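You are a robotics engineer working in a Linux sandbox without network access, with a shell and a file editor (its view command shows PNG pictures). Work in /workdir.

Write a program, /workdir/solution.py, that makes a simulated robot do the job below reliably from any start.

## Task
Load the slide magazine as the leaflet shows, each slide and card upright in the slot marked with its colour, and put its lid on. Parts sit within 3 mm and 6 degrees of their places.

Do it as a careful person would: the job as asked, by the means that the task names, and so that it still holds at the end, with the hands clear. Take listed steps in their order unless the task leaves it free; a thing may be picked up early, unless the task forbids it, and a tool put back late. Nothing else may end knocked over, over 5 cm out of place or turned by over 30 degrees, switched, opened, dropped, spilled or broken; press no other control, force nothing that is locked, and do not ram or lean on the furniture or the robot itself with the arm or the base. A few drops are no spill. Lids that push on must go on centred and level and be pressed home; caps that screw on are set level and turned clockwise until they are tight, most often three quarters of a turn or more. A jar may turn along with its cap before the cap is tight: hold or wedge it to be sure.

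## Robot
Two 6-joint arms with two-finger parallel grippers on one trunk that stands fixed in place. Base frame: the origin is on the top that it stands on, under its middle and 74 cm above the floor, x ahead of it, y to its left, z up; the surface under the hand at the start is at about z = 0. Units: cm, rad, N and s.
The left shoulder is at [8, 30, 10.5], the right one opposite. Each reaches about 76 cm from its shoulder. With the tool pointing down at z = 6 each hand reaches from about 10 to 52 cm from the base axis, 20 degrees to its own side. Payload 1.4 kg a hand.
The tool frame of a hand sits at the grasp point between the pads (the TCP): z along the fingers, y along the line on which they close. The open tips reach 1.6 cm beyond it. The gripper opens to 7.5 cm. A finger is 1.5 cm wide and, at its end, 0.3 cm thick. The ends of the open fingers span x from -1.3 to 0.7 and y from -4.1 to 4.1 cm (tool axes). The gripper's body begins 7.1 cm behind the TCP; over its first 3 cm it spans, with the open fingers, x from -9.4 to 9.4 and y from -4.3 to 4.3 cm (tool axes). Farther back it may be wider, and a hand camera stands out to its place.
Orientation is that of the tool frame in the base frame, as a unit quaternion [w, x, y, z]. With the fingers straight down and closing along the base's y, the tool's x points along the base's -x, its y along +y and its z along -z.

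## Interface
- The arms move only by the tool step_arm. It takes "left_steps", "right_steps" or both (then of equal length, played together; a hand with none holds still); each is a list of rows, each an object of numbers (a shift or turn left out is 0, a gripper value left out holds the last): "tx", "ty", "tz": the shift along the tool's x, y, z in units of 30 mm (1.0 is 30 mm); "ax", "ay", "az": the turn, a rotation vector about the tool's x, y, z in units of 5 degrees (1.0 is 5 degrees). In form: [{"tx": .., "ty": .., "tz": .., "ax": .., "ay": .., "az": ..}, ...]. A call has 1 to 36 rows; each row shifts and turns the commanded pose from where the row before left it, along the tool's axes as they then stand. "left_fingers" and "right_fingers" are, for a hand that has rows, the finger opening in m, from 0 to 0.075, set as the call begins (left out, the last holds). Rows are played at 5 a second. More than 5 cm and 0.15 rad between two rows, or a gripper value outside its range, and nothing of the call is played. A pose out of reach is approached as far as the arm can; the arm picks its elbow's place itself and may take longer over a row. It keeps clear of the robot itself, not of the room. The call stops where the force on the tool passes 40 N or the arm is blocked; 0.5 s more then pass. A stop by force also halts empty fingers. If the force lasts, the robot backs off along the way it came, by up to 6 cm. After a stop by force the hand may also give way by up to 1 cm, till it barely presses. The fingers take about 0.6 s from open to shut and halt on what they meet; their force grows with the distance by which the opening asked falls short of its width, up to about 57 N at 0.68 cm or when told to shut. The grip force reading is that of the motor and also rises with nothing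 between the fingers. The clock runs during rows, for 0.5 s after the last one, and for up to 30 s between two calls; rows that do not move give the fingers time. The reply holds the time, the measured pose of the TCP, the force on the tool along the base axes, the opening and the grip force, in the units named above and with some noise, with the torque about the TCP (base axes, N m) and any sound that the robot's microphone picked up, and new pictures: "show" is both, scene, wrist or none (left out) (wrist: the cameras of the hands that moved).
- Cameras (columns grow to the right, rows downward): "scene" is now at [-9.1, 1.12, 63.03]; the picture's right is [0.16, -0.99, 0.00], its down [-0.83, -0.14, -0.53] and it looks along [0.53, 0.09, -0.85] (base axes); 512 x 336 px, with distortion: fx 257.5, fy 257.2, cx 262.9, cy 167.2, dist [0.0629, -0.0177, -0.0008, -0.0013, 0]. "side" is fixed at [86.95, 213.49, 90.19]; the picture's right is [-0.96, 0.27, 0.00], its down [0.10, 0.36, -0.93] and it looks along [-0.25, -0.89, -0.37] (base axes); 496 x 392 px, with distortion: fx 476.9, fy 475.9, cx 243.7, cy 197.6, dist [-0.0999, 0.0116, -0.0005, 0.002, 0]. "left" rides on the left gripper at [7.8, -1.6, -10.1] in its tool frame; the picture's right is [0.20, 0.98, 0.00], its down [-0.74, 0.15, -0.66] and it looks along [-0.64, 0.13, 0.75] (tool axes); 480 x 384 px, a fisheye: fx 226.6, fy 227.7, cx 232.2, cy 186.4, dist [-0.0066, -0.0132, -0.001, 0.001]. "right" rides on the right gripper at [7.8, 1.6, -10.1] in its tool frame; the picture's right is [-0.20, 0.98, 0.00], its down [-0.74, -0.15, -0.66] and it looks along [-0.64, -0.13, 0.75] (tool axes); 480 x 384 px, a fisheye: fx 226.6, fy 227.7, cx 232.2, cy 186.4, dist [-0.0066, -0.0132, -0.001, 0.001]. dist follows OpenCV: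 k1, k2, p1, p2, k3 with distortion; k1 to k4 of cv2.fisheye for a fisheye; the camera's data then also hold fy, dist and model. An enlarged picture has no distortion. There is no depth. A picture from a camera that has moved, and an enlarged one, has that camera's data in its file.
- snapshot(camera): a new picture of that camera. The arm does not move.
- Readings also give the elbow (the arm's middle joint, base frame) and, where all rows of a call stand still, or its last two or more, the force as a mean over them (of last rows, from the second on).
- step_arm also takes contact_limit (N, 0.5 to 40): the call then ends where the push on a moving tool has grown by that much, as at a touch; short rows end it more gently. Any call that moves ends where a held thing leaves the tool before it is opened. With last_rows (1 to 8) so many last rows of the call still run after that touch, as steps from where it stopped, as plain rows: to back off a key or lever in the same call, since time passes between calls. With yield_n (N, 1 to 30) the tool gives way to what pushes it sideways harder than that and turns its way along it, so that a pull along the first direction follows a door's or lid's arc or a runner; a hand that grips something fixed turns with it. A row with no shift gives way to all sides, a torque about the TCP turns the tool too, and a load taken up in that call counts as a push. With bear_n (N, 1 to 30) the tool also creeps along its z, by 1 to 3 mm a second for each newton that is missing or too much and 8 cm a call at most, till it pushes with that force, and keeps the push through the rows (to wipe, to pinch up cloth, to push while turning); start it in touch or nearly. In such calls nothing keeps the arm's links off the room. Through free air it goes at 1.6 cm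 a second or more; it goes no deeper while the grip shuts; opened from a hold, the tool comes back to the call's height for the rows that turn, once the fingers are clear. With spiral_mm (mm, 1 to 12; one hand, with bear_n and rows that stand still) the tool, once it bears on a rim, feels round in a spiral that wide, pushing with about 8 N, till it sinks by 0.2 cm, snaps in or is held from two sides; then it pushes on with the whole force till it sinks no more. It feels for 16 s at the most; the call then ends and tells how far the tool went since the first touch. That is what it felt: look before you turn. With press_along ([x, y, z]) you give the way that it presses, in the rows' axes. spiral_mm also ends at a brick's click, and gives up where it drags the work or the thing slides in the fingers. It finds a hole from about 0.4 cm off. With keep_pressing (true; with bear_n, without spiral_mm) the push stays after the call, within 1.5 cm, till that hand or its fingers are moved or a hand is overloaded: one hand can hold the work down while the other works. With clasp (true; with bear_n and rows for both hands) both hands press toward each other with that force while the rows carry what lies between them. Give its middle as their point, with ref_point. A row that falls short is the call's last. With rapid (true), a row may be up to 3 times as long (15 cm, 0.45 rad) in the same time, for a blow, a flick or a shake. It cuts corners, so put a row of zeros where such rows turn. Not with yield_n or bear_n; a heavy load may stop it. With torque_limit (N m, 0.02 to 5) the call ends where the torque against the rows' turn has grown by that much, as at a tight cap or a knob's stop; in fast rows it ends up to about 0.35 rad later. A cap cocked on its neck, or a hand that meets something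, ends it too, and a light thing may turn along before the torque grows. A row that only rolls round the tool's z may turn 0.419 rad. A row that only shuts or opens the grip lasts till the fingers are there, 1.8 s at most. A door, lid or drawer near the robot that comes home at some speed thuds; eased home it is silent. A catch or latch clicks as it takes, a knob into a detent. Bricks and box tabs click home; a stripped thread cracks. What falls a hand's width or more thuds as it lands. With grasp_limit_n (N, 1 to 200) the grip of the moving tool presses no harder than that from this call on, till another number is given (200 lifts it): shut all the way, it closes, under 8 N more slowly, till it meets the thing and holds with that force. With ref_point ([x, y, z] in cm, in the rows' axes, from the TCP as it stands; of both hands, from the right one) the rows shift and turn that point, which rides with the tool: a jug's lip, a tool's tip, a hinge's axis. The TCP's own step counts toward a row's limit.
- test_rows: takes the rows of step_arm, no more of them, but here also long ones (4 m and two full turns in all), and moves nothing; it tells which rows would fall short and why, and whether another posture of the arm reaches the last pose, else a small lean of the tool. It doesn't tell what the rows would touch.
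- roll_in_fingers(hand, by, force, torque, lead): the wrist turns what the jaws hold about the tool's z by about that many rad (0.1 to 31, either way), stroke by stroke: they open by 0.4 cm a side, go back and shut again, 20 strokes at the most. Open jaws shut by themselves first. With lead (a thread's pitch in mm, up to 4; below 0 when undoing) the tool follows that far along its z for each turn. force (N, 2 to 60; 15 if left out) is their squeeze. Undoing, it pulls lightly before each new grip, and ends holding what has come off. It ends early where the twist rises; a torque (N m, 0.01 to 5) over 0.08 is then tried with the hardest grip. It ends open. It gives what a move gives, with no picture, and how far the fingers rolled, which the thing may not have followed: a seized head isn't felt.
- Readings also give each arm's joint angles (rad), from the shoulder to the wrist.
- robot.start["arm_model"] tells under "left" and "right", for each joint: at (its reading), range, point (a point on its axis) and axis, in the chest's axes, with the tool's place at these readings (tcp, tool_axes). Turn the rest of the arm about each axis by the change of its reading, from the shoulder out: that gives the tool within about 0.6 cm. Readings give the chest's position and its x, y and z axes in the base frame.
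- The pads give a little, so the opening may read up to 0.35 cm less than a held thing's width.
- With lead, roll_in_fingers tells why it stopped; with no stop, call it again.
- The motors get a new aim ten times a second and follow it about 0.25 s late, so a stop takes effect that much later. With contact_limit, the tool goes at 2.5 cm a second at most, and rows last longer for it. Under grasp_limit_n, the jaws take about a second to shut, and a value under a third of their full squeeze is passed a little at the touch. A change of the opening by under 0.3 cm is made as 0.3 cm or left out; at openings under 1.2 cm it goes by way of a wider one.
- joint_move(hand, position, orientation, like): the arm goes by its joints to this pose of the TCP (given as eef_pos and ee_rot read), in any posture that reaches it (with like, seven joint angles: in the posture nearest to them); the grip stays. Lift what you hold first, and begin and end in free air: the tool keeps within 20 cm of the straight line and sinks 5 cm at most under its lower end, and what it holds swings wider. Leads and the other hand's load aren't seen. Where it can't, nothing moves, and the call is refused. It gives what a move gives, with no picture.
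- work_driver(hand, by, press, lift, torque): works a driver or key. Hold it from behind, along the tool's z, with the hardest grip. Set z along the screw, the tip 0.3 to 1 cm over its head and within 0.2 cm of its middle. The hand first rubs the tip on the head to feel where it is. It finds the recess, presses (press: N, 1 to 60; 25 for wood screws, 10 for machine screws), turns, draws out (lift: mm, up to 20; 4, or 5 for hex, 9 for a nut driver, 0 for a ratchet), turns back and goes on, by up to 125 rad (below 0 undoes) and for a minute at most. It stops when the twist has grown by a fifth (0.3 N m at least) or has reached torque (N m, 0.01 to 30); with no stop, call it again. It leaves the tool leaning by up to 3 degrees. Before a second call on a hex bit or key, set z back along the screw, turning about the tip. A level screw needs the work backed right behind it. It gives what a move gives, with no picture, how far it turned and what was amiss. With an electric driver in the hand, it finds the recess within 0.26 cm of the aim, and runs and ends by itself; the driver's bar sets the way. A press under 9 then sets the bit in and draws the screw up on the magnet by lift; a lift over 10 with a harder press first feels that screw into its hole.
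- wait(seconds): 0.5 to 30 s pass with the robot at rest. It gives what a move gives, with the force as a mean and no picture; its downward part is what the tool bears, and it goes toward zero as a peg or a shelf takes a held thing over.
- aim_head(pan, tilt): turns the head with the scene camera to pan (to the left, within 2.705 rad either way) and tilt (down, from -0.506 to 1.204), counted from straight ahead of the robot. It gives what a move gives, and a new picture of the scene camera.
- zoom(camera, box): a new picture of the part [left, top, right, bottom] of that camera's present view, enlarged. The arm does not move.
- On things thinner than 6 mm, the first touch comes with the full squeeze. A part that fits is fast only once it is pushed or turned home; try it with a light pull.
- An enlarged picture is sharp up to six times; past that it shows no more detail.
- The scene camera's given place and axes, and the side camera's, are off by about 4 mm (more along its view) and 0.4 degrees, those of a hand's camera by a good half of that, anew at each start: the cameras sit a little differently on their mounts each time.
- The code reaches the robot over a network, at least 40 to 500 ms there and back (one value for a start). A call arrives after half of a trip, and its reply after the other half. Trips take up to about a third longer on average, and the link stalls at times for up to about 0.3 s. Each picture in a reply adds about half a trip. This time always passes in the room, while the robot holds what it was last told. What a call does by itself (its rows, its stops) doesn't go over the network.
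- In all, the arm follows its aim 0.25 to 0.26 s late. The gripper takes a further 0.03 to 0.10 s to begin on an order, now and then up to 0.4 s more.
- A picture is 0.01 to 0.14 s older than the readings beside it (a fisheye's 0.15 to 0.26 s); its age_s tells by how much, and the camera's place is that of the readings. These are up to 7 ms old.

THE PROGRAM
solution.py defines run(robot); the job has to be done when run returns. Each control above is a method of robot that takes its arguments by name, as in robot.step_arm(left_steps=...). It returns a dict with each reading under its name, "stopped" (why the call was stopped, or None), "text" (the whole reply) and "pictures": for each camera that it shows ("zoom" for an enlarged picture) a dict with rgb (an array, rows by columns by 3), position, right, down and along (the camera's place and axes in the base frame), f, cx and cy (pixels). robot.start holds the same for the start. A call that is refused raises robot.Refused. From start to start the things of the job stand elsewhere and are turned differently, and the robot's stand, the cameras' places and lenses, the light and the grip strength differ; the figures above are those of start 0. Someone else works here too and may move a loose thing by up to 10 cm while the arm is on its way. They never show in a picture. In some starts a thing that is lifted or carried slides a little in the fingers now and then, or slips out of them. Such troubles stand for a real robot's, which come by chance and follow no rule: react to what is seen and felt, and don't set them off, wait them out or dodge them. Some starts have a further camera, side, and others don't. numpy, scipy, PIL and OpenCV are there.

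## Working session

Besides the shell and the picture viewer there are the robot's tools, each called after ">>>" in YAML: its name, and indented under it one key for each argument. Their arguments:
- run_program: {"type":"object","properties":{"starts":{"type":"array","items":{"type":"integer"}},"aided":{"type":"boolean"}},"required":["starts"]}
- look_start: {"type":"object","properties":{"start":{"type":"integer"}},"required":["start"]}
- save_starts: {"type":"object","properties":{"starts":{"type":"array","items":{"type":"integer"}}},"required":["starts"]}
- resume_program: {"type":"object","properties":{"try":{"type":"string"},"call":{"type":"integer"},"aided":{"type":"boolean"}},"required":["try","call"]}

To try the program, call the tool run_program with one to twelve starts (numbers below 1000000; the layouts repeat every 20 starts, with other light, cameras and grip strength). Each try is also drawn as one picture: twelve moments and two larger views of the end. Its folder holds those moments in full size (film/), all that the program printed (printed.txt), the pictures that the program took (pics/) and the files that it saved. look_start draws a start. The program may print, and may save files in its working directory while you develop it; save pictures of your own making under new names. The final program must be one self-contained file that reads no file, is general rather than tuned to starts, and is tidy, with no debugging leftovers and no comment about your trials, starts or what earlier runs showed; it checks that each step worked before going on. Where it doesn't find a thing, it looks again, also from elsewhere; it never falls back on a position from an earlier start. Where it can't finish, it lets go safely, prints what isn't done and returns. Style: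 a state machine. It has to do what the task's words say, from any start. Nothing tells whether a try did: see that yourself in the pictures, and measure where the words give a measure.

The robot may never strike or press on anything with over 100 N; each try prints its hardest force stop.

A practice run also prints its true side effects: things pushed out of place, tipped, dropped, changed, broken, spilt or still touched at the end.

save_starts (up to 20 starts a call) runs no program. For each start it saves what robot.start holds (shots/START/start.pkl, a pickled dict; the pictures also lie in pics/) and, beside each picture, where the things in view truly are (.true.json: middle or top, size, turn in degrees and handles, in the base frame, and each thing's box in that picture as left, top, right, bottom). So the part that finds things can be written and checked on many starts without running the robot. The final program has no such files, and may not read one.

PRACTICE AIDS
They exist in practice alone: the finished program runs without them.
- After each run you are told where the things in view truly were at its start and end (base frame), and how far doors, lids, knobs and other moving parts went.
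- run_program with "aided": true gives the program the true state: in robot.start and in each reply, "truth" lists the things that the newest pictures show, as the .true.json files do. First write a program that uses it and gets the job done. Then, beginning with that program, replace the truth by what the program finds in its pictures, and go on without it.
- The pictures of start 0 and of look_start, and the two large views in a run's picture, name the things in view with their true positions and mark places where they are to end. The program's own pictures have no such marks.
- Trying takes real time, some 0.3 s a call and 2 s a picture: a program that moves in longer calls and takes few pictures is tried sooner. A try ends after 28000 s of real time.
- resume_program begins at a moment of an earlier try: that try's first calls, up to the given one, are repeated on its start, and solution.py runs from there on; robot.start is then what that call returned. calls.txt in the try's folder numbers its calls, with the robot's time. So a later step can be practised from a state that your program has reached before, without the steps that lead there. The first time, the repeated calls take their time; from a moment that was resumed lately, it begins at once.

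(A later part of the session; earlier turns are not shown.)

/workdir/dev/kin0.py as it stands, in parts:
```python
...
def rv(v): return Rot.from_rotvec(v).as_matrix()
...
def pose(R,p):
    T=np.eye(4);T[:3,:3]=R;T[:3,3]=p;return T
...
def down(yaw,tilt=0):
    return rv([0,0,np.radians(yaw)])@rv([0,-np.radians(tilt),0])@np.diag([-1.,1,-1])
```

>>> run_program:
  starts: [0]

```text
start 0: the program ran to its end; ended at 74 s after 87 calls; force stops 0; side effects: none; picture: runs/003_start0/film.png
truly, at the start (base frame, cm): slide magazine middle [36.6, 18.8, 1.9], turned -133.0 degrees; index card middle [11.4, -4.8, 3.8], turned -136.0 degrees; yellow slide middle [23.0, 6.2, 3.3], turned -136.0 degrees; blue slide middle [17.2, 0.7, 3.3], turned -136.0 degrees; white slide middle [24.6, -1.3, 4.5], turned -136.0 degrees; red slide middle [65.6, 32.6, 4.5], turned -151.0 degrees; teal slide middle [30.4, 4.2, 4.5], turned -136.0 degrees; black slide middle [28.7, 11.8, 3.3], turned -136.0 degrees; index card middle [58.9, 36.5, 3.8], turned -151.0 degrees; orange slide middle [65.9, 40.3, 3.3], turned -151.0 degrees; purple slide middle [18.8, -6.8, 4.5], turned -136.0 degrees; green slide middle [51.9, 32.6, 3.3], turned -151.0 degrees; pink slide middle [51.6, 24.9, 4.5], turned -151.0 degrees; grey slide middle [58.6, 28.8, 4.5], turned -151.0 degrees; brown slide middle [44.9, 28.7, 3.3], turned -151.0 degrees; magazine lid middle [29.6, -13.2, 3.6], turned 132.0 degrees
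truly, at the end (base frame, cm): slide magazine middle [36.6, 18.8, 1.9], turned -133.0 degrees; index card middle [11.4, -4.8, 3.8], turned -136.0 degrees; yellow slide middle [23.0, 6.2, 3.3], turned -136.0 degrees; blue slide middle [17.2, 0.7, 3.3], turned -136.0 degrees; white slide middle [24.6, -1.3, 4.5], turned -136.0 degrees; red slide middle [65.6, 32.6, 4.5], turned -151.0 degrees; teal slide middle [30.4, 4.2, 4.5], turned -136.0 degrees; black slide middle [28.7, 11.8, 3.3], turned -136.0 degrees; index card middle [58.9, 36.5, 3.8], turned -151.0 degrees; orange slide middle [65.9, 40.3, 3.3], turned -151.0 degrees; purple slide middle [18.8, -6.8, 4.5], turned -136.0 degrees; green slide middle [51.9, 32.6, 3.3], turned -151.0 degrees; pink slide middle [51.6, 24.9, 4.5], turned -151.0 degrees; grey slide middle [58.6, 28.8, 4.5], turned -151.0 degrees; brown slide middle [44.9, 28.7, 3.3], turned -151.0 degrees; magazine lid middle [29.6, -13.2, 3.6], turned 132.0 degrees
k [38.94 29.67 14.27] None
tz-1 62.6 [38.89, 29.64, 14.48] [-0.009, -0.005, 1.0, -0.007] [0.002 0.421 1.239 1.499 1.557 0.012] [-0.4, -0.3, -1.8] fk [38.92 29.67 14.45] None
tz-1 63.5 [38.92, 29.66, 14.74] [-0.007, -0.005, 1.0, -0.007] [0.002 0.421 1.227 1.508 1.557 0.012] [-0.6, -0.3, -2.0] fk [38.94 29.67 14.73] None
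tz-1 64.4 [38.94, 29.63, 14.98] [-0.006, -0.005, 1.0, -0.007] [0.002 0.421 1.216 1.517 1.557 0.012] [-1.4, 0.0, -1.6] fk [38.94 29.67 14.99] None
tz-1 65.2 [38.89, 29.64, 15.06] [-0.007, -0.005, 1.0, -0.007] [0.002 0.421 1.213 1.522 1.557 0.012] [-0.7, -1.0, -1.9] fk [38.88 29.67 15.08] None
tz-1 66.1 [38.92, 29.64, 15.24] [-0.006, -0.005, 1.0, -0.007] [0.002 0.421 1.206 1.527 1.557 0.012] [-1.7, -0.2, -2.1] fk [38.9  29.67 15.24] None
tz1 67.0 [38.9, 29.64, 15.25] [-0.006, -0.005, 1.0, -0.007] [0.002 0.421 1.206 1.527 1.557 0.012] [0.0, -0.3, -1.3] fk [38.9  29.67 15.24] None
tz1 67.8 [38.92, 29.65, 15.25] [-0.006, -0.005, 1.0, -0.007] [0.002 0.421 1.206 1.527 1.557 0.012] [0.0, -0.5, -0.9] fk [38.9  29.67 15.24] None
tz1 68.7 [38.92, 29.65, 15.25] [-0.005, -0.005, 1.0, -0.007] [0.002 0.421 1.206 1.525 1.557 0.012] [1.5, 0.0, 0.3] fk [38.95 29.67 15.23] None
tz1 69.5 [38.93, 29.65, 15.24] [-0.005, -0.005, 1.0, -0.007] [0.002 0.421 1.208 1.525 1.557 0.012] [1.9, 0.2, 0.3] fk [38.91 29.67 15.19] None
tz1 70.4 [39.01, 29.64, 15.22] [-0.003, -0.005, 1.0, -0.007] [0.002 0.419 1.208 1.52  1.557 0.012] [3.6, -1.1, 2.7] fk [39.02 29.67 15.23] None
tz1 71.2 [39.02, 29.66, 14.95] [-0.003, -0.005, 1.0, -0.007] [0.002 0.419 1.22  1.51  1.557 0.012] [3.6, -0.8, 2.1] fk [39.02 29.67 14.94] None
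tz1 72.1 [39.05, 29.66, 14.77] [-0.003, -0.005, 1.0, -0.007] [0.002 0.419 1.227 1.503 1.557 0.012] [2.4, -0.2, 2.1] fk [39.05 29.67 14.77] None
tz1 73.0 [39.07, 29.65, 14.55] [-0.003, -0.005, 1.0, -0.007] [0.002 0.419 1.236 1.494 1.557 0.012] [3.8, -0.6, 1.0] fk [39.09 29.67 14.54] None
44.01425790786743
{'stopped': None, 'text': 'left hand would fall short: row 1 (row 1: joint 4 at its end (1 is at the shoulder); short by 27.1 cm and 0.0 rad; no clear posture reaches the last pose from here)', 'left hand would fall short': 'row 1 (row 1: joint 4 at its end (1 is at the shoulder); short by 27.1 cm and 0.0 rad; no clear posture reaches the last pose from here)', 'pictures': {}}
{'stopped': None, 'text': 'every row is in reach', 'every row is in reach': '', 'pictures': {}}
0.4465038776397705
/workdir/runs/003_start0 ['.link', 'solution.py', 'printed.txt', 'pics'] 2
```

```bash
cd /workdir/runs/003_start0; cut -c1-150 printed.txt | sed 's/, / /g' | awk 'NR<6 || NR>18' | head -70; cd pics;  python3 -c "
import cv2,glob,numpy as np
fs=sorted(glob.glob('*zoom*.png'));print(fs)
ims=[cv2.imread(f) for f in fs]
print([i.shape for i in ims])
cv2.imwrite('/workdir/v/a.png',np.hstack(ims))
"
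```

```text
start 0.0 [39.7 29.41 11.78] [-0.002 -0.003 1.0 -0.007] [0.009 0.429 1.332 1.384 1.557 0.014] [-0.8 0.7 0.4] fk [39.7  29.42 11.76] None
zero 0.8 [39.7 29.38 11.78] [-0.002 -0.002 1.0 -0.007] [0.01  0.429 1.332 1.384 1.557 0.014] [-0.6 -0.2 0.3] fk [39.7  29.39 11.76] None
zero 1.7 [39.7 29.38 11.78] [-0.002 -0.002 1.0 -0.007] [0.01  0.429 1.332 1.384 1.557 0.014] [-0.3 0.0 0.5] fk [39.7  29.39 11.76] None
zero 2.5 [39.7 29.38 11.78] [-0.002 -0.002 1.0 -0.007] [0.01  0.429 1.332 1.384 1.557 0.014] [0.2 -0.3 0.0] fk [39.7  29.39 11.76] None
clock: 2.5
right_wrist_torque: [-0.05 -0.01 -0.02]
right_opening: 7.5
right_gripper_force: 0.0
right_joint angles: [0.01 0.443 0.0 1.283 1.422 1.56 0.016]
right_elbow: [19.32 -29.89 34.31]
left joints allow a turn about the tool's z of: [2.094 -2.094]
chest position: [0.01 0.01 10.5]
chest axes: [[1.0 0.0 0.0] [0.0 1.0 0.0] [0.0 0.0 1.0]]
head pan tilt: [0.162 1.007]
up6 3.6 [39.86 29.36 15.33] [0.009 -0.002 1.0 -0.007] [0.01  0.435 1.178 1.511 1.557 0.014] [-3.5 0.1 -2.2] fk [39.88 29.39 15.31] None
wait 5.2 [39.6 29.37 15.39] [0.004 -0.002 1.0 -0.007] [0.01  0.435 1.176 1.524 1.557 0.014] [-3.2 -0.1 -2.6] fk [39.61 29.39 15.4 ] None
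ty1 6.1 [39.59 29.42 15.41] [0.003 -0.003 1.0 -0.007] [0.009 0.435 1.176 1.525 1.557 0.014] [-4.6 -0.2 -2.3] fk [39.59 29.42 15.4 ] None
ty1 7.0 [39.57 29.51 15.43] [0.003 -0.003 1.0 -0.007] [0.007 0.435 1.175 1.525 1.557 0.014] [-4.2 -0.8 -2.4] fk [39.61 29.49 15.43] None
ty1 7.8 [39.57 29.8 15.44] [0.003 -0.005 1.0 -0.007] [-0.002  0.435  1.175  1.525  1.557  0.009] [-3.6 -1.1 -2.5] fk [39.61 29.81 15.42] None
ty1 8.8 [39.56 29.88 15.43] [0.003 -0.004 1.0 -0.007] [-0.003  0.435  1.175  1.527  1.557  0.005] [-3.9 0.1 -1.9] fk [39.56 29.87 15.43] None
ty1 9.7 [39.59 30.1 15.43] [0.003 -0.004 1.0 -0.007] [-0.01   0.435  1.175  1.525  1.557  0.   ] [-3.7 -0.3 -1.2] fk [39.61 30.12 15.42] None
ty1 10.7 [39.58 30.33 15.44] [0.003 -0.004 1.0 -0.007] [-0.016  0.435  1.175  1.525  1.557 -0.007] [-2.4 0.2 -2.2] fk [39.61 30.36 15.42] None
ty-1 11.6 [39.59 30.34 15.45] [0.003 -0.003 1.0 -0.007] [-0.016  0.435  1.175  1.525  1.557 -0.009] [-3.1 -0.2 -2.2] fk [39.61 30.36 15.42] Non
ty-1 12.4 [39.59 30.27 15.42] [0.003 -0.002 1.0 -0.007] [-0.014  0.435  1.173  1.527  1.557 -0.009] [-3.5 -0.3 -1.6] fk [39.6  30.3  15.47] Non
ty-1 13.3 [39.57 30.21 15.44] [0.003 -0.002 1.0 -0.007] [-0.012  0.436  1.173  1.527  1.557 -0.009] [-4.1 0.3 -2.4] fk [39.6  30.23 15.44] None
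ty-1 14.1 [39.61 30.08 15.45] [0.003 0.0 1.0 -0.007] [-0.007  0.435  1.173  1.527  1.557 -0.007] [-3.4 0.8 -1.8] fk [39.6  30.05 15.47] None
ty-1 15.0 [39.59 29.9 15.45] [0.004 0.0 1.0 -0.007] [-0.003  0.436  1.173  1.527  1.557 -0.003] [-3.5 -0.4 -1.3] fk [39.6  29.9  15.44] None
ty-1 15.8 [39.63 29.61 15.45] [0.003 0.001 1.0 -0.007] [0.003 0.436 1.173 1.527 1.557 0.003] [-3.9 0.7 -2.6] fk [39.6  29.67 15.44] None
ty-1 16.7 [39.6 29.45 15.45] [0.004 0.0 1.0 -0.007] [0.009 0.436 1.173 1.527 1.557 0.009] [-4.0 0.2 -1.4] fk [39.6  29.45 15.44] None
ty-1 17.6 [39.58 29.26 15.47] [0.004 0.0 1.0 -0.007] [0.014 0.436 1.173 1.527 1.557 0.012] [-1.9 0.5 -0.8] fk [39.6  29.26 15.44] None
ty-1 18.4 [39.59 29.1 15.47] [0.004 0.0 1.0 -0.007] [0.017 0.436 1.173 1.527 1.557 0.017] [-2.2 0.8 -0.6] fk [39.59 29.14 15.44] None
ty-1 19.3 [39.6 28.89 15.46] [0.004 0.0 1.0 -0.007] [0.023 0.436 1.173 1.527 1.557 0.023] [-3.0 -0.2 -1.4] fk [39.59 28.91 15.44] None
ty-1 20.2 [39.59 28.68 15.46] [0.004 0.0 1.0 -0.007] [0.028 0.436 1.171 1.527 1.557 0.028] [-4.3 -0.3 -1.8] fk [39.62 28.72 15.48] None
ty-1 21.1 [39.59 28.44 15.46] [0.004 0.0 1.0 -0.007] [0.035 0.436 1.171 1.527 1.557 0.035] [-3.7 0.7 -1.2] fk [39.61 28.46 15.49] None
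ty1 21.9 [39.6 28.43 15.46] [0.004 -0.001 1.0 -0.007] [0.035 0.436 1.171 1.527 1.557 0.037] [-2.3 0.2 -1.0] fk [39.61 28.45 15.49] None
ty1 22.8 [39.61 28.51 15.46] [0.003 -0.002 1.0 -0.007] [0.033 0.436 1.171 1.527 1.557 0.037] [-2.8 -0.5 -1.3] fk [39.61 28.51 15.49] None
ty1 23.6 [39.6 28.58 15.46] [0.003 -0.003 1.0 -0.007] [0.031 0.436 1.171 1.527 1.557 0.037] [-1.9 0.4 -1.2] fk [39.62 28.58 15.49] None
ty1 24.5 [39.63 28.75 15.46] [0.004 -0.004 1.0 -0.007] [0.026 0.436 1.171 1.527 1.557 0.035] [-1.8 0.5 -1.4] fk [39.62 28.76 15.49] None
ty1 25.3 [39.62 28.94 15.47] [0.004 -0.005 1.0 -0.007] [0.021 0.436 1.171 1.527 1.557 0.031] [-1.9 0.5 -1.3] fk [39.63 28.94 15.48] None
ty1 26.2 [39.62 29.14 15.47] [0.004 -0.004 1.0 -0.007] [0.016 0.436 1.171 1.527 1.557 0.024] [-2.6 0.6 -0.4] fk [39.63 29.14 15.48] None
ty1 27.1 [39.64 29.33 15.46] [0.004 -0.004 1.0 -0.007] [0.01  0.436 1.171 1.527 1.557 0.019] [-1.9 0.1 -1.5] fk [39.64 29.37 15.48] None
ty1 27.9 [39.66 29.51 15.46] [0.004 -0.004 1.0 -0.007] [0.005 0.436 1.171 1.527 1.557 0.016] [-2.4 -1.0 -1.8] fk [39.64 29.55 15.48] None
tx1 29.0 [39.65 29.53 15.46] [0.004 -0.004 1.0 -0.007] [0.005 0.436 1.171 1.525 1.557 0.014] [-0.6 -0.2 -0.4] fk [39.69 29.56 15.48] None
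tx1 29.9 [39.64 29.53 15.45] [0.004 -0.004 1.0 -0.007] [0.005 0.435 1.173 1.525 1.557 0.014] [1.2 -0.9 1.5] fk [39.65 29.56 15.47] None
tx1 30.7 [39.42 29.55 15.26] [-0.001 -0.004 1.0 -0.007] [0.005 0.435 1.185 1.524 1.557 0.014] [3.0 -1.2 1.5] fk [39.44 29.56 15.22] None
tx1 31.6 [39.18 29.53 14.97] [-0.007 -0.004 1.0 -0.007] [0.005 0.433 1.199 1.524 1.557 0.014] [4.8 -0.1 2.2] fk [39.16 29.56 15.  ] None
tx1 32.4 [38.88 29.55 14.8] [-0.012 -0.004 1.0 -0.007] [0.005 0.429 1.213 1.522 1.557 0.014] [4.1 -0.9 2.4] fk [38.92 29.56 14.83] None
tx1 33.3 [38.61 29.57 14.85] [-0.012 -0.004 1.0 -0.006] [0.005 0.419 1.227 1.52  1.557 0.014] [4.7 -0.3 0.9] fk [38.64 29.56 14.85] None
tx-1 34.2 [38.64 29.57 14.86] [-0.012 -0.004 1.0 -0.007] [0.005 0.419 1.225 1.52  1.557 0.014] [2.6 -0.3 0.9] fk [38.68 29.56 14.89] None
tx-1 35.0 [38.65 29.57 14.87] [-0.012 -0.004 1.0 -0.007] [0.005 0.421 1.223 1.522 1.557 0.014] [-0.1 -0.8 -1.1] fk [38.68 29.56 14.88] None
tx-1 35.9 [38.7 29.55 14.87] [-0.012 -0.004 1.0 -0.007] [0.005 0.421 1.222 1.522 1.557 0.014] [-2.2 -0.1 -2.2] fk [38.7  29.56 14.9 ] None
tx-1 36.7 [38.96 29.57 15.13] [-0.006 -0.004 1.0 -0.007] [0.005 0.422 1.208 1.524 1.557 0.014] [-2.8 0.0 -1.5] fk [38.93 29.56 15.16] None
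tx-1 37.6 [39.16 29.56 15.37] [-0.001 -0.004 1.0 -0.007] [0.005 0.424 1.197 1.524 1.557 0.014] [-3.2 0.4 -2.4] fk [39.16 29.56 15.32] None
tx-1 38.5 [39.39 29.58 15.46] [0.003 -0.004 1.0 -0.007] [0.005 0.428 1.185 1.525 1.557 0.012] [-4.5 -0.2 -2.0] fk [39.38 29.57 15.44] None
tx-1 39.3 [39.67 29.57 15.41] [0.003 -0.004 1.0 -0.007] [0.003 0.438 1.171 1.525 1.557 0.012] [-4.6 0.2 -1.4] fk [39.7  29.63 15.41] None
tx-1 40.2 [39.85 29.58 15.35] [0.003 -0.004 1.0 -0.007] [0.003 0.447 1.162 1.527 1.557 0.012] [-4.4 -1.0 -1.9] fk [39.87 29.63 15.32] None
tx-1 41.0 [40.06 29.59 15.33] [0.004 -0.004 1.0 -0.007] [0.003 0.456 1.148 1.529 1.557 0.012] [-3.7 0.0 -1.6] fk [40.13 29.63 15.33] None
tx-1 41.9 [40.07 29.6 15.33] [0.004 -0.004 1.0 -0.007] [0.003 0.454 1.15  1.529 1.557 0.012] [-2.5 -0.5 -1.2] fk [40.08 29.63 15.35] None
tx-1 42.8 [40.17 29.59 15.36] [0.005 -0.004 1.0 -0.007] [0.003 0.457 1.145 1.529 1.557 0.012] [-4.0 -0.5 -2.5] fk [40.19 29.63 15.36] None
tx-1 43.6 [40.19 29.59 15.36] [0.005 -0.004 1.0 -0.007] [0.003 0.457 1.145 1.529 1.557 0.012] [-5.4 -0.4 -2.6] fk [40.19 29.63 15.36] None
tx1 44.5 [40.18 29.6 15.36] [0.005 -0.004 1.0 -0.007] [0.003 0.456 1.145 1.529 1.557 0.012] [-2.2 -0.9 -0.9] fk [40.18 29.63 15.39] None
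tx1 45.3 [40.17 29.6 15.35] [0.005 -0.004 1.0 -0.007] [0.003 0.456 1.147 1.527 1.557 0.012] [0.8 -0.6 1.0] fk [40.19 29.63 15.34] None
tx1 46.2 [40.08 29.59 15.26] [0.004 -0.004 1.0 -0.007] [0.003 0.454 1.152 1.527 1.557 0.012] [2.3 -0.2 1.3] fk [40.09 29.63 15.3 ] None
tx1 47.1 [39.88 29.6 15.04] [-0.001 -0.004 1.0 -0.007] [0.003 0.454 1.164 1.525 1.557 0.012] [4.7 0.2 1.7] fk [39.91 29.63 15.05] None
tx1 47.9 [39.67 29.6 14.75] [-0.006 -0.004 1.0 -0.007] [0.003 0.452 1.18  1.522 1.557 0.012] [4.2 -0.5 2.3] fk [39.66 29.63 14.77] None
tx1 48.8 [39.5 29.61 14.58] [-0.008 -0.004 1.0 -0.007] [0.003 0.449 1.194 1.517 1.557 0.012] [4.7 -0.6 1.7] fk [39.49 29.63 14.56] None
tx1 49.8 [39.25 29.61 14.57] [-0.009 -0.004 1.0 -0.007] [0.003 0.436 1.211 1.511 1.557 0.012] [3.9 -0.6 1.9] fk [39.25 29.63 14.6 ] None
tx1 50.6 [39.13 29.61 14.67] [-0.007 -0.004 1.0 -0.007] [0.003 0.428 1.22  1.508 1.557 0.012] [4.7 -0.4 1.6] fk [39.11 29.63 14.65] None
tz1 51.5 [38.99 29.64 14.47] [-0.009 -0.005 1.0 -0.007] [0.003 0.424 1.234 1.501 1.557 0.012] [4.3 -0.3 0.5] fk [38.98 29.64 14.46] None
tz1 52.4 [39.06 29.61 14.33] [-0.008 -0.004 1.0 -0.007] [0.003 0.424 1.237 1.494 1.557 0.012] [4.1 -0.1 2.1] fk [39.09 29.63 14.37] None
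['100_zoom.png', '101_zoom.png']
[(333, 512, 3), (333, 512, 3)]
```

```bash
cd /workdir/runs/003_start0/pics;  python3 -c "
import cv2,glob,json,numpy as np
fs=sorted(glob.glob('*zoom*.png'))
ims=[]
for f,P in zip(fs,[[32.14,-27.87,22.65],[31.3,28.1,24.6]]):
    im=cv2.imread(f);c=json.load(open(f[:-3]+'json'));d=np.array(P)-c['position']
    u=c['cx']+c['f']*(d@c['right'])/(d@c['along']);v=c['cy']+c['f']*(d@c['down'])/(d@c['along'])
    im=(255*(im/255)**0.6).astype('uint8')
    cv2.circle(im,(int(u),int(v)),5,(0,0,255),1);print(u,v);ims.append(im)
cv2.imwrite('/workdir/v/a.png',cv2.resize(np.hstack(ims),None,fx=1.4,fy=1.4))
"; sed -n 6,18p ../printed.txt
```

```text
313.3812131940162 243.68772580444275
191.28719547888903 266.8553790359739
left_eef_pos: [39.7, 29.38, 11.78]
left_ee_rot: [-0.002, -0.002, 1.0, -0.007]
left_ft_force: [0.2, -0.3, 0.0]
left_mean force: [-0.36, 0.03, -0.22]
left_wrist_torque: [0.0, 0.01, 0.01]
left_opening: 7.5
left_gripper_force: 0.0
left_joint angles: [0.01, 0.429, 0.0, 1.332, 1.384, 1.557, 0.014]
left_elbow: [19.0, 29.9, 34.49]
right_eef_pos: [39.88, -29.45, 12.47]
right_ee_rot: [-0.004, 0.004, 1.0, 0.004]
right_ft_force: [0.3, -0.5, 1.0]
right_mean force: [-0.06, -0.08, 0.07]
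```

View /workdir/v/a.png

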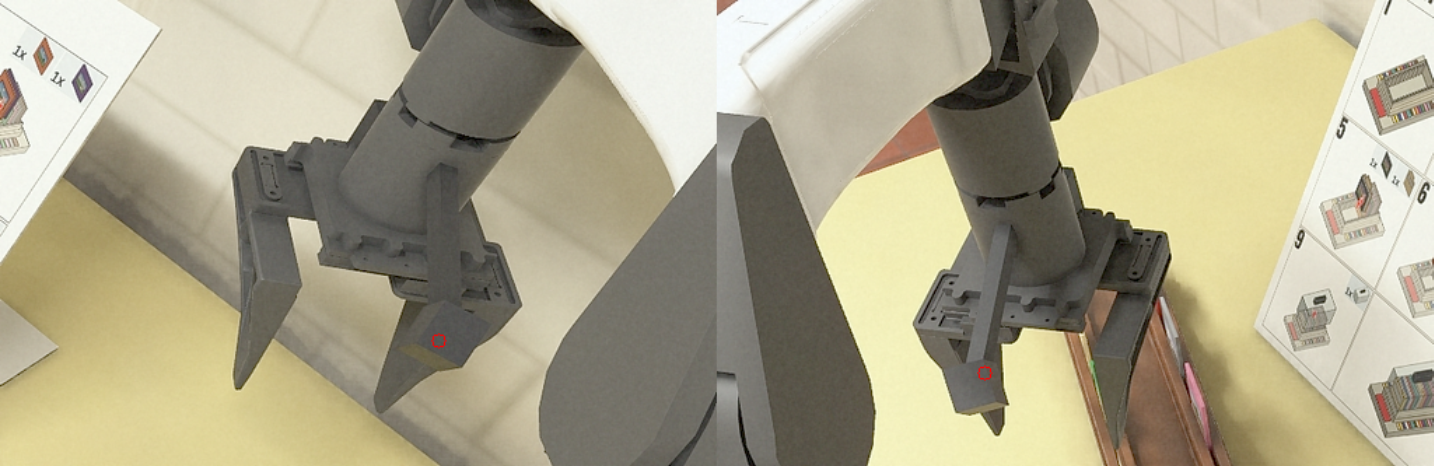

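```bash
cd /workdir/dev; cat > e2.py <<'E'
import cv2
def project(c,P):
    d=np.atleast_2d(P)-c['position'];x,y,z=d@c['right'],d@c['down'],d@c['along']
    k=c.get('dist');m=c.get('model')
    if m=='fisheye':
        r=np.hypot(x,y);t=np.arctan2(r,z);s=t*(1+k[0]*t**2+k[1]*t**4+k[2]*t**6+k[3]*t**8)/np.maximum(r,1e-9);x,y=x*s,y*s
    else:
        x,y=x/z,y/z
        if m=='radial':
            r=x*x+y*y;s=1+k[0]*r+k[1]*r*r;x,y=x*s,y*s
    return np.c_[c['cx']+c['f']*x,c['cy']+c.get('fy',c['f'])*y]
def run(robot):
    def jm(h,p,R):
        q=Rot.from_matrix(R).as_quat()
        try:
            r=robot.joint_move(hand=h,position=list(map(float,p)),orientation=[float(q[3]),*map(float,q[:3])])
        except robot.Refused as e:
            print('refused',e);return
        print('jm',p,r['clock'],r[h+'_eef_pos'],r[h+'_joint angles'],r['stopped'])
        return r
    def zm(h,P,w,c=None):
        c=c or robot.snapshot(camera=h)['pictures'][h]
        u,v=project(c,P)[0];H,W=c['rgb'].shape[:2]
        b=[max(0,u-w),max(0,v-w),min(W,u+w),min(H,v+w)]
        r=robot.zoom(camera=h,box=[int(x) for x in b]);print('zoom',b,r['text'],r['pictures']['zoom']['f']);return c
    M=pose(rv([0,0,np.radians(-133)]),[36.6,18.8,0])
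    m=lambda x,y,z:(M@[x,y,z,1])[:3]
    jm('left',m(-7,0,12),down(47,15))
    c=zm('left',m(0,0,2),110)
    for P in [m(-2.5,4,3.8),m(2.5,4,3.8),m(-2.5,-3,3.8),m(2.5,-3,3.8)]: zm('left',P,40,c)
    jm('left',m(0,0,11),down(47,0))
    c=zm('left',m(0,0,2),100)
    zm('left',m(-2.5,0,3),40,c)
    zm('left',m(2.5,0,3),40,c)
    jm('left',m(0,3,12),down(-43,10))
    c=zm('left',m(0,0,2),100)
    zm('left',m(-2.5,3,3),40,c)
    jm('left',[22,4,13],down(-44,10))
    c=zm('left',[23,6.2,3.3],50)
    zm('left',[24.6,-1.3,4.5],50,c)
    zm('left',[28.7,11.8,3],60,c)
    jm('left',[12,-6,12],down(-44,10))
    c=zm('left',[11.4,-4.8,3.8],60)
    jm('left',[35,12,14],down(0,0))
    jm('right',[24,-14,14],down(90,20))
    c=zm('right',[11.4,-4.8,3.8],40)
    zm('right',[18.8,-6.8,4.5],50,c)
    zm('right',[29.6,-13.2,3.6],90,c)
    jm('right',[35,-8,16],down(90,45))
    c=zm('right',[37,12,22],80)
    jm('left',[35,12,14],down(80,0))
    c=zm('right',[37,12,22],80)
    zm('right',[35,12,15],40,c)
    robot.step_arm(left_steps=[{'tx':0}]*5,left_fingers=0.003)
    zm('right',[37,12,22],80,c)
    c=zm('left',[35,12,14],40)
E
cat kin0.py e2.py > ../solution.py
cat > mont.py <<'E'
import sys,cv2,numpy as np
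def mont(ims,cols,out,scale=1):
    h=max(i.shape[0] for i in ims);w=max(i.shape[1] for i in ims)
    ims=[cv2.copyMakeBorder(i,0,h-i.shape[0],0,w-i.shape[1],0) for i in ims]
    while len(ims)%cols: ims.append(ims[0]*0)
    g=np.vstack([np.hstack(ims[r:r+cols]) for r in range(0,len(ims),cols)])
    if scale!=1: g=cv2.resize(g,None,fx=scale,fy=scale,interpolation=cv2.INTER_AREA if scale<1 else cv2.INTER_CUBIC)
    cv2.imwrite(out,g)
if __name__=='__main__':
    import glob
    d,cols,scale=sys.argv[1],int(sys.argv[2]),float(sys.argv[3])
    ims=[]
    for n in sys.argv[4:]:
        for f in sorted(glob.glob(f'{d}/pics/{int(n):03d}_*.png')):
            ims.append(cv2.putText(cv2.imread(f),n,(3,16),0,0.55,(255,0,255),2))
    mont(ims,cols,'/workdir/v/a.png',scale)
E
```

```text
(no output)
```

>>> run_program:
  starts: [0]

```text
start 0: the program ran to its end; ended at 20 s after 41 calls; force stops 0; side effects: none; picture: runs/004_start0/film.png
truly, at the start (base frame, cm): slide magazine middle [36.6, 18.8, 1.9], turned -133.0 degrees; index card middle [11.4, -4.8, 3.8], turned -136.0 degrees; yellow slide middle [23.0, 6.2, 3.3], turned -136.0 degrees; blue slide middle [17.2, 0.7, 3.3], turned -136.0 degrees; white slide middle [24.6, -1.3, 4.5], turned -136.0 degrees; red slide middle [65.6, 32.6, 4.5], turned -151.0 degrees; teal slide middle [30.4, 4.2, 4.5], turned -136.0 degrees; black slide middle [28.7, 11.8, 3.3], turned -136.0 degrees; index card middle [58.9, 36.5, 3.8], turned -151.0 degrees; orange slide middle [65.9, 40.3, 3.3], turned -151.0 degrees; purple slide middle [18.8, -6.8, 4.5], turned -136.0 degrees; green slide middle [51.9, 32.6, 3.3], turned -151.0 degrees; pink slide middle [51.6, 24.9, 4.5], turned -151.0 degrees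; grey slide middle [58.6, 28.8, 4.5], turned -151.0 degrees; brown slide middle [44.9, 28.7, 3.3], turned -151.0 degrees; magazine lid middle [29.6, -13.2, 3.6], turned 132.0 degrees
truly, at the end (base frame, cm): slide magazine middle [36.6, 18.8, 1.9], turned -133.0 degrees; index card middle [11.4, -4.8, 3.8], turned -136.0 degrees; yellow slide middle [23.0, 6.2, 3.3], turned -136.0 degrees; blue slide middle [17.2, 0.7, 3.3], turned -136.0 degrees; white slide middle [24.6, -1.3, 4.5], turned -136.0 degrees; red slide middle [65.6, 32.6, 4.5], turned -151.0 degrees; teal slide middle [30.4, 4.2, 4.5], turned -136.0 degrees; black slide middle [28.7, 11.8, 3.3], turned -136.0 degrees; index card middle [58.9, 36.5, 3.8], turned -151.0 degrees; orange slide middle [65.9, 40.3, 3.3], turned -151.0 degrees; purple slide middle [18.8, -6.8, 4.5], turned -136.0 degrees; green slide middle [51.9, 32.6, 3.3], turned -151.0 degrees; pink slide middle [51.6, 24.9, 4.5], turned -151.0 degrees; grey slide middle [58.6, 28.8, 4.5], turned -151.0 degrees; brown slide middle [44.9, 28.7, 3.3], turned -151.0 degrees; magazine lid middle [29.6, -13.2, 3.6], turned 132.0 degrees
oom [np.float64(160.85636911504992), np.float64(93.16058410804044), np.float64(260.8563691150499), np.float64(193.16058410804044)] 4.38 times; it has an f, cx and cy of its own 993.6
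zoom [np.float64(286.7418932694163), np.float64(50.86357385280664), np.float64(406.7418932694163), np.float64(170.86357385280664)] 2.20 times; it has an f, cx and cy of its own 498.0
jm [12, -6, 12] 9.7 [11.65, -6.0, 11.93] [1.384, 0.349, 0.0, 1.421, 1.211, 1.642, 0.553] None
zoom [np.float64(186.87733588666097), np.float64(35.240232994283076), np.float64(306.87733588666094), np.float64(155.24023299428308)] 3.06 times; it has an f, cx and cy of its own 694.5
jm [35, 12, 14] 11.7 [35.42, 12.36, 14.1] [0.492, 0.408, 0.0, 1.26, 1.447, 1.602, 0.511] None
jm [24, -14, 14] 13.0 [23.58, -14.79, 14.18] [0.665, -0.202, 0.0, 1.925, 1.234, 1.321, -0.787] None
zoom [np.float64(303.525242184921), np.float64(86.73942736774427), np.float64(383.525242184921), np.float64(166.73942736774427)] 3.89 times; it has an f, cx and cy of its own 880.8
zoom [np.float64(236.3030918995168), np.float64(79.6496010917698), np.float64(336.3030918995168), np.float64(179.6496010917698)] 4.03 times; it has an f, cx and cy of its own 913.4
zoom [np.float64(77.7086113015981), np.float64(14.231525471593272), np.float64(257.7086113015981), np.float64(194.23152547159327)] 1.61 times; it has an f, cx and cy of its own 364.4
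jm [35, -8, 16] 14.9 [34.39, -9.24, 15.11] [0.438, 0.058, 0.0, 1.726, 0.998, 0.948, -0.967] None
zoom [np.float64(166.8302268256691), np.float64(162.1289411793155), np.float64(326.8302268256691), np.float64(322.12894117931546)] 2.47 times; it has an f, cx and cy of its own 559.2
jm [35, 12, 14] 16.7 [34.52, 12.12, 13.9] [0.436, 0.232, 0.0, 1.508, 1.422, 1.581, 1.723] None
zoom [np.float64(163.72167109311368), np.float64(158.91653809682683), np.float64(323.7216710931137), np.float64(318.9165380968268)] 2.50 times; it has an f, cx and cy of its own 565.8
zoom [np.float64(209.26611767253303), np.float64(149.63239345106652), np.float64(289.266117672533), np.float64(229.63239345106652)] 5.83 times; it has an f, cx and cy of its own 1320.5
zoom [np.float64(163.72167109311368), np.float64(158.91653809682683), np.float64(323.7216710931137), np.float64(318.9165380968268)] 2.50 times; it has an f, cx and cy of its own 565.8
zoom [np.float64(193.41627324118224), np.float64(141.27505461166237), np.float64(273.41627324118224), np.float64(221.27505461166237)] 5.86 times; it has an f, cx and cy of its own 1326.9
```

```bash
cd /workdir; ls runs/004_start0/pics | grep png | tr '\n' ' '; grep jm runs/004_start0/printed.txt | head -4; python3 dev/mont.py runs/004_start0 3 1 3 4 5 6 7 10 11 12 15
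```

```text
000_left.png 000_right.png 000_scene.png 000_side.png 002_left.png 003_zoom.png 004_zoom.png 005_zoom.png 006_zoom.png 007_zoom.png 009_left.png 010_zoom.png 011_zoom.png 012_zoom.png 015_left.png 016_zoom.png 017_zoom.png 019_left.png 020_zoom.png 021_zoom.png 022_zoom.png 024_left.png 025_zoom.png 029_right.png 030_zoom.png 031_zoom.png 032_zoom.png 034_right.png 035_zoom.png 038_right.png 039_zoom.png 040_zoom.png 042_zoom.png 043_left.png 044_zoom.png jm [41.37398852 23.91947591 12.        ] 1.2 [40.75, 23.68, 11.85] [0.171, 0.309, 0.0, 1.473, 1.241, 1.754, 0.878] None
jm [36.6 18.8 11. ] 3.5 [37.57, 19.59, 10.24] [0.229, 0.307, 0.0, 1.552, 1.274, 1.618, 1.026] None
jm [38.7940611  16.75400492 12.        ] 5.7 [37.87, 17.08, 12.12] [0.393, 0.302, 0.0, 1.477, 1.216, 1.522, -0.244] None
jm [22, 4, 13] 7.7 [22.17, 3.32, 12.93] [1.007, 0.152, 0.0, 1.63, 1.183, 1.583, 0.183] None
```

View /workdir/v/a.png

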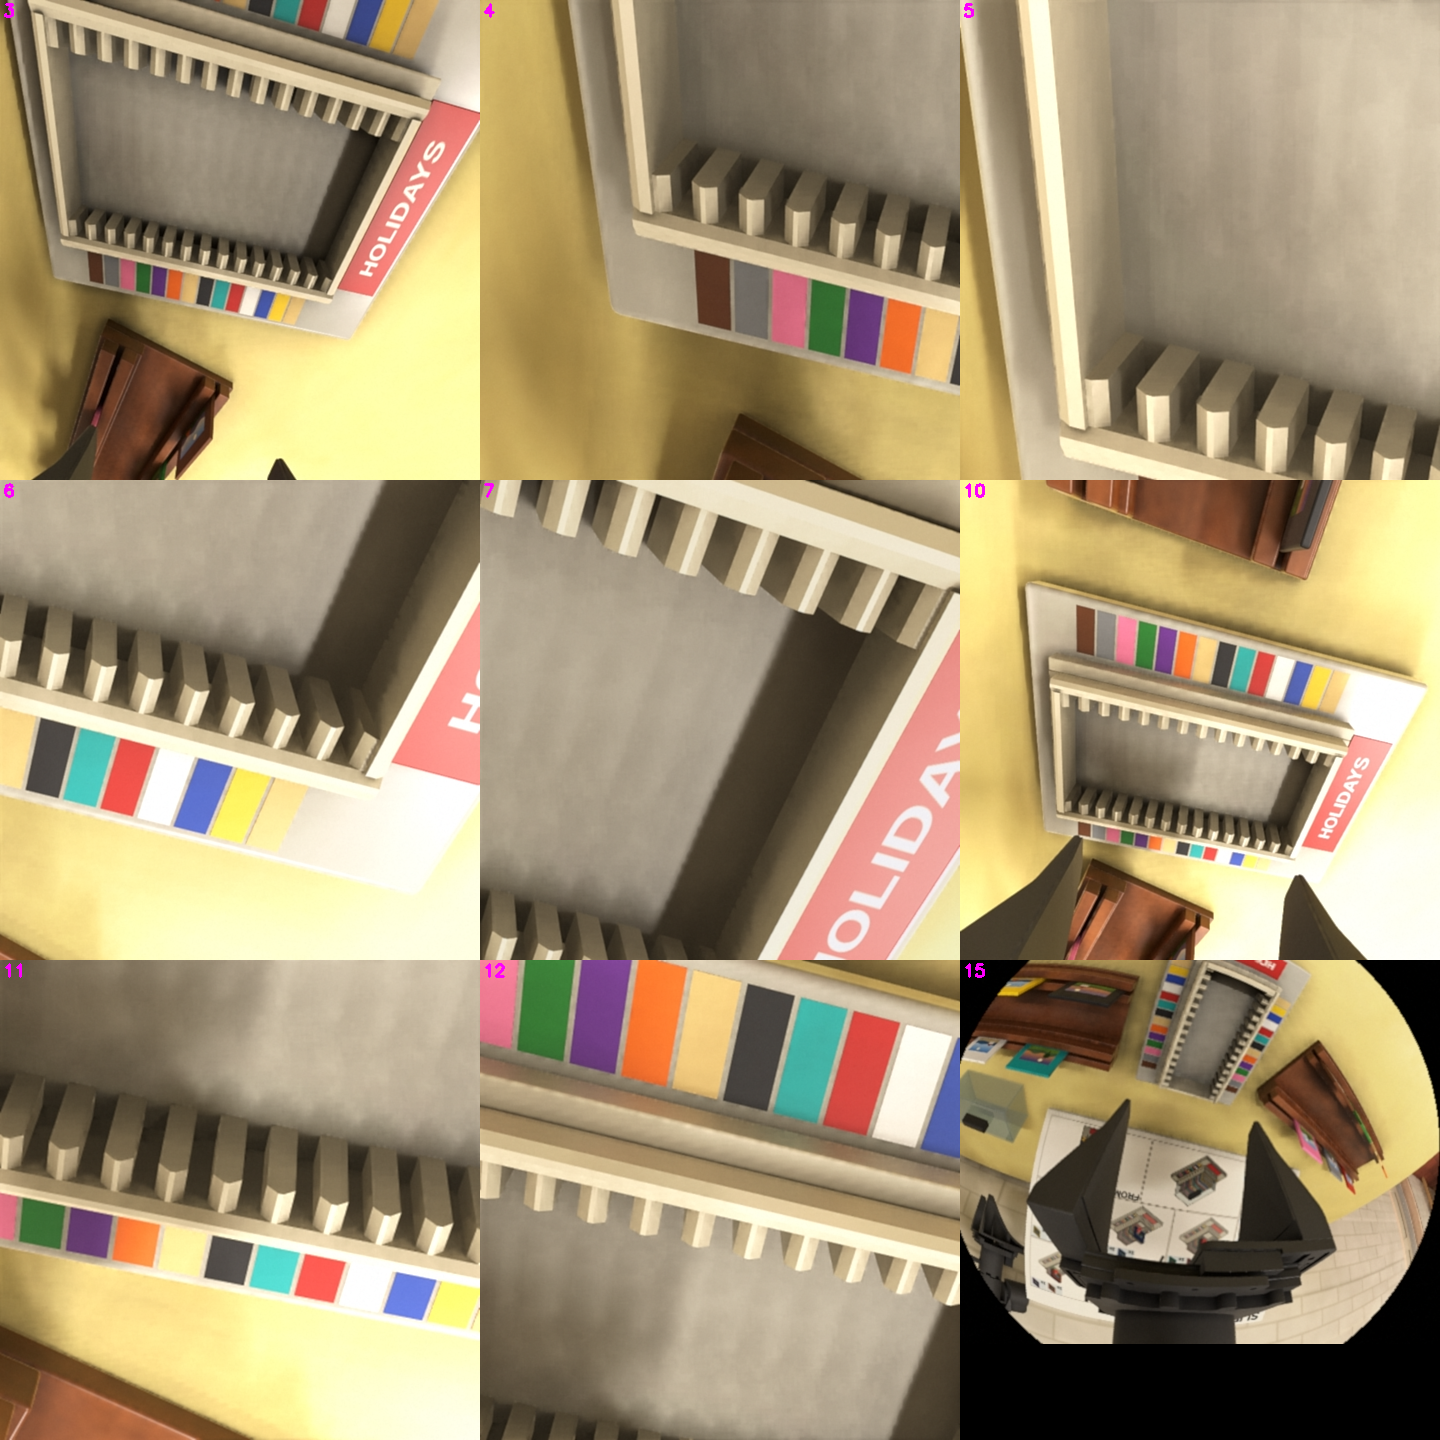

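```bash
cd /workdir; python3 dev/mont.py runs/004_start0 3 1 20 21 25 30 31 32 35 39 40
```

```text
(no output)
```

View /workdir/v/a.png

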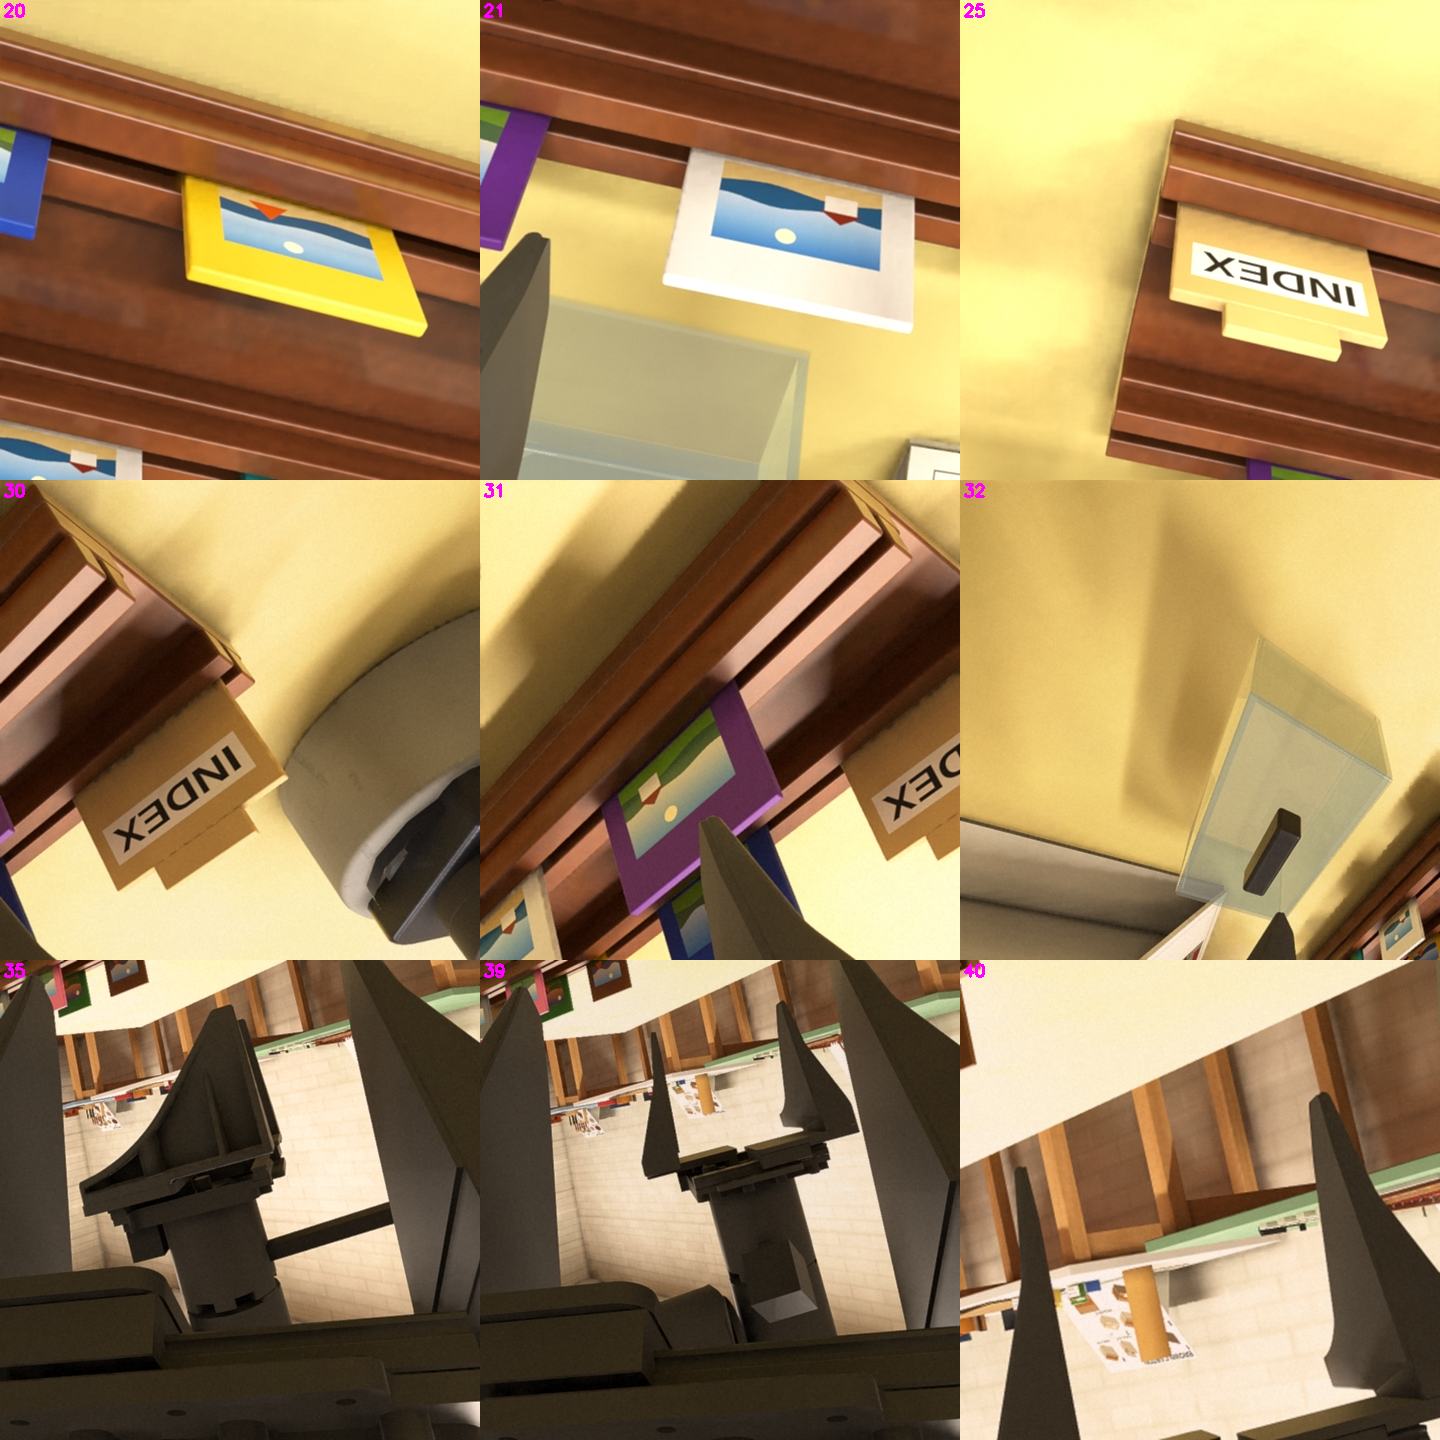

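```bash
cd /workdir; python3 - <<'E'
import cv2,numpy as np,sys
sys.path.insert(0,'dev')
from mont import mont
ims=[]
for f in ['runs/004_start0/pics/010_zoom.png','runs/004_start0/pics/016_zoom.png']:
    im=cv2.resize(cv2.imread(f),None,fx=2,fy=2,interpolation=cv2.INTER_CUBIC)
    ims.append(im)
mont(ims,2,'v/a.png')
E
```

```text
(no output)
```

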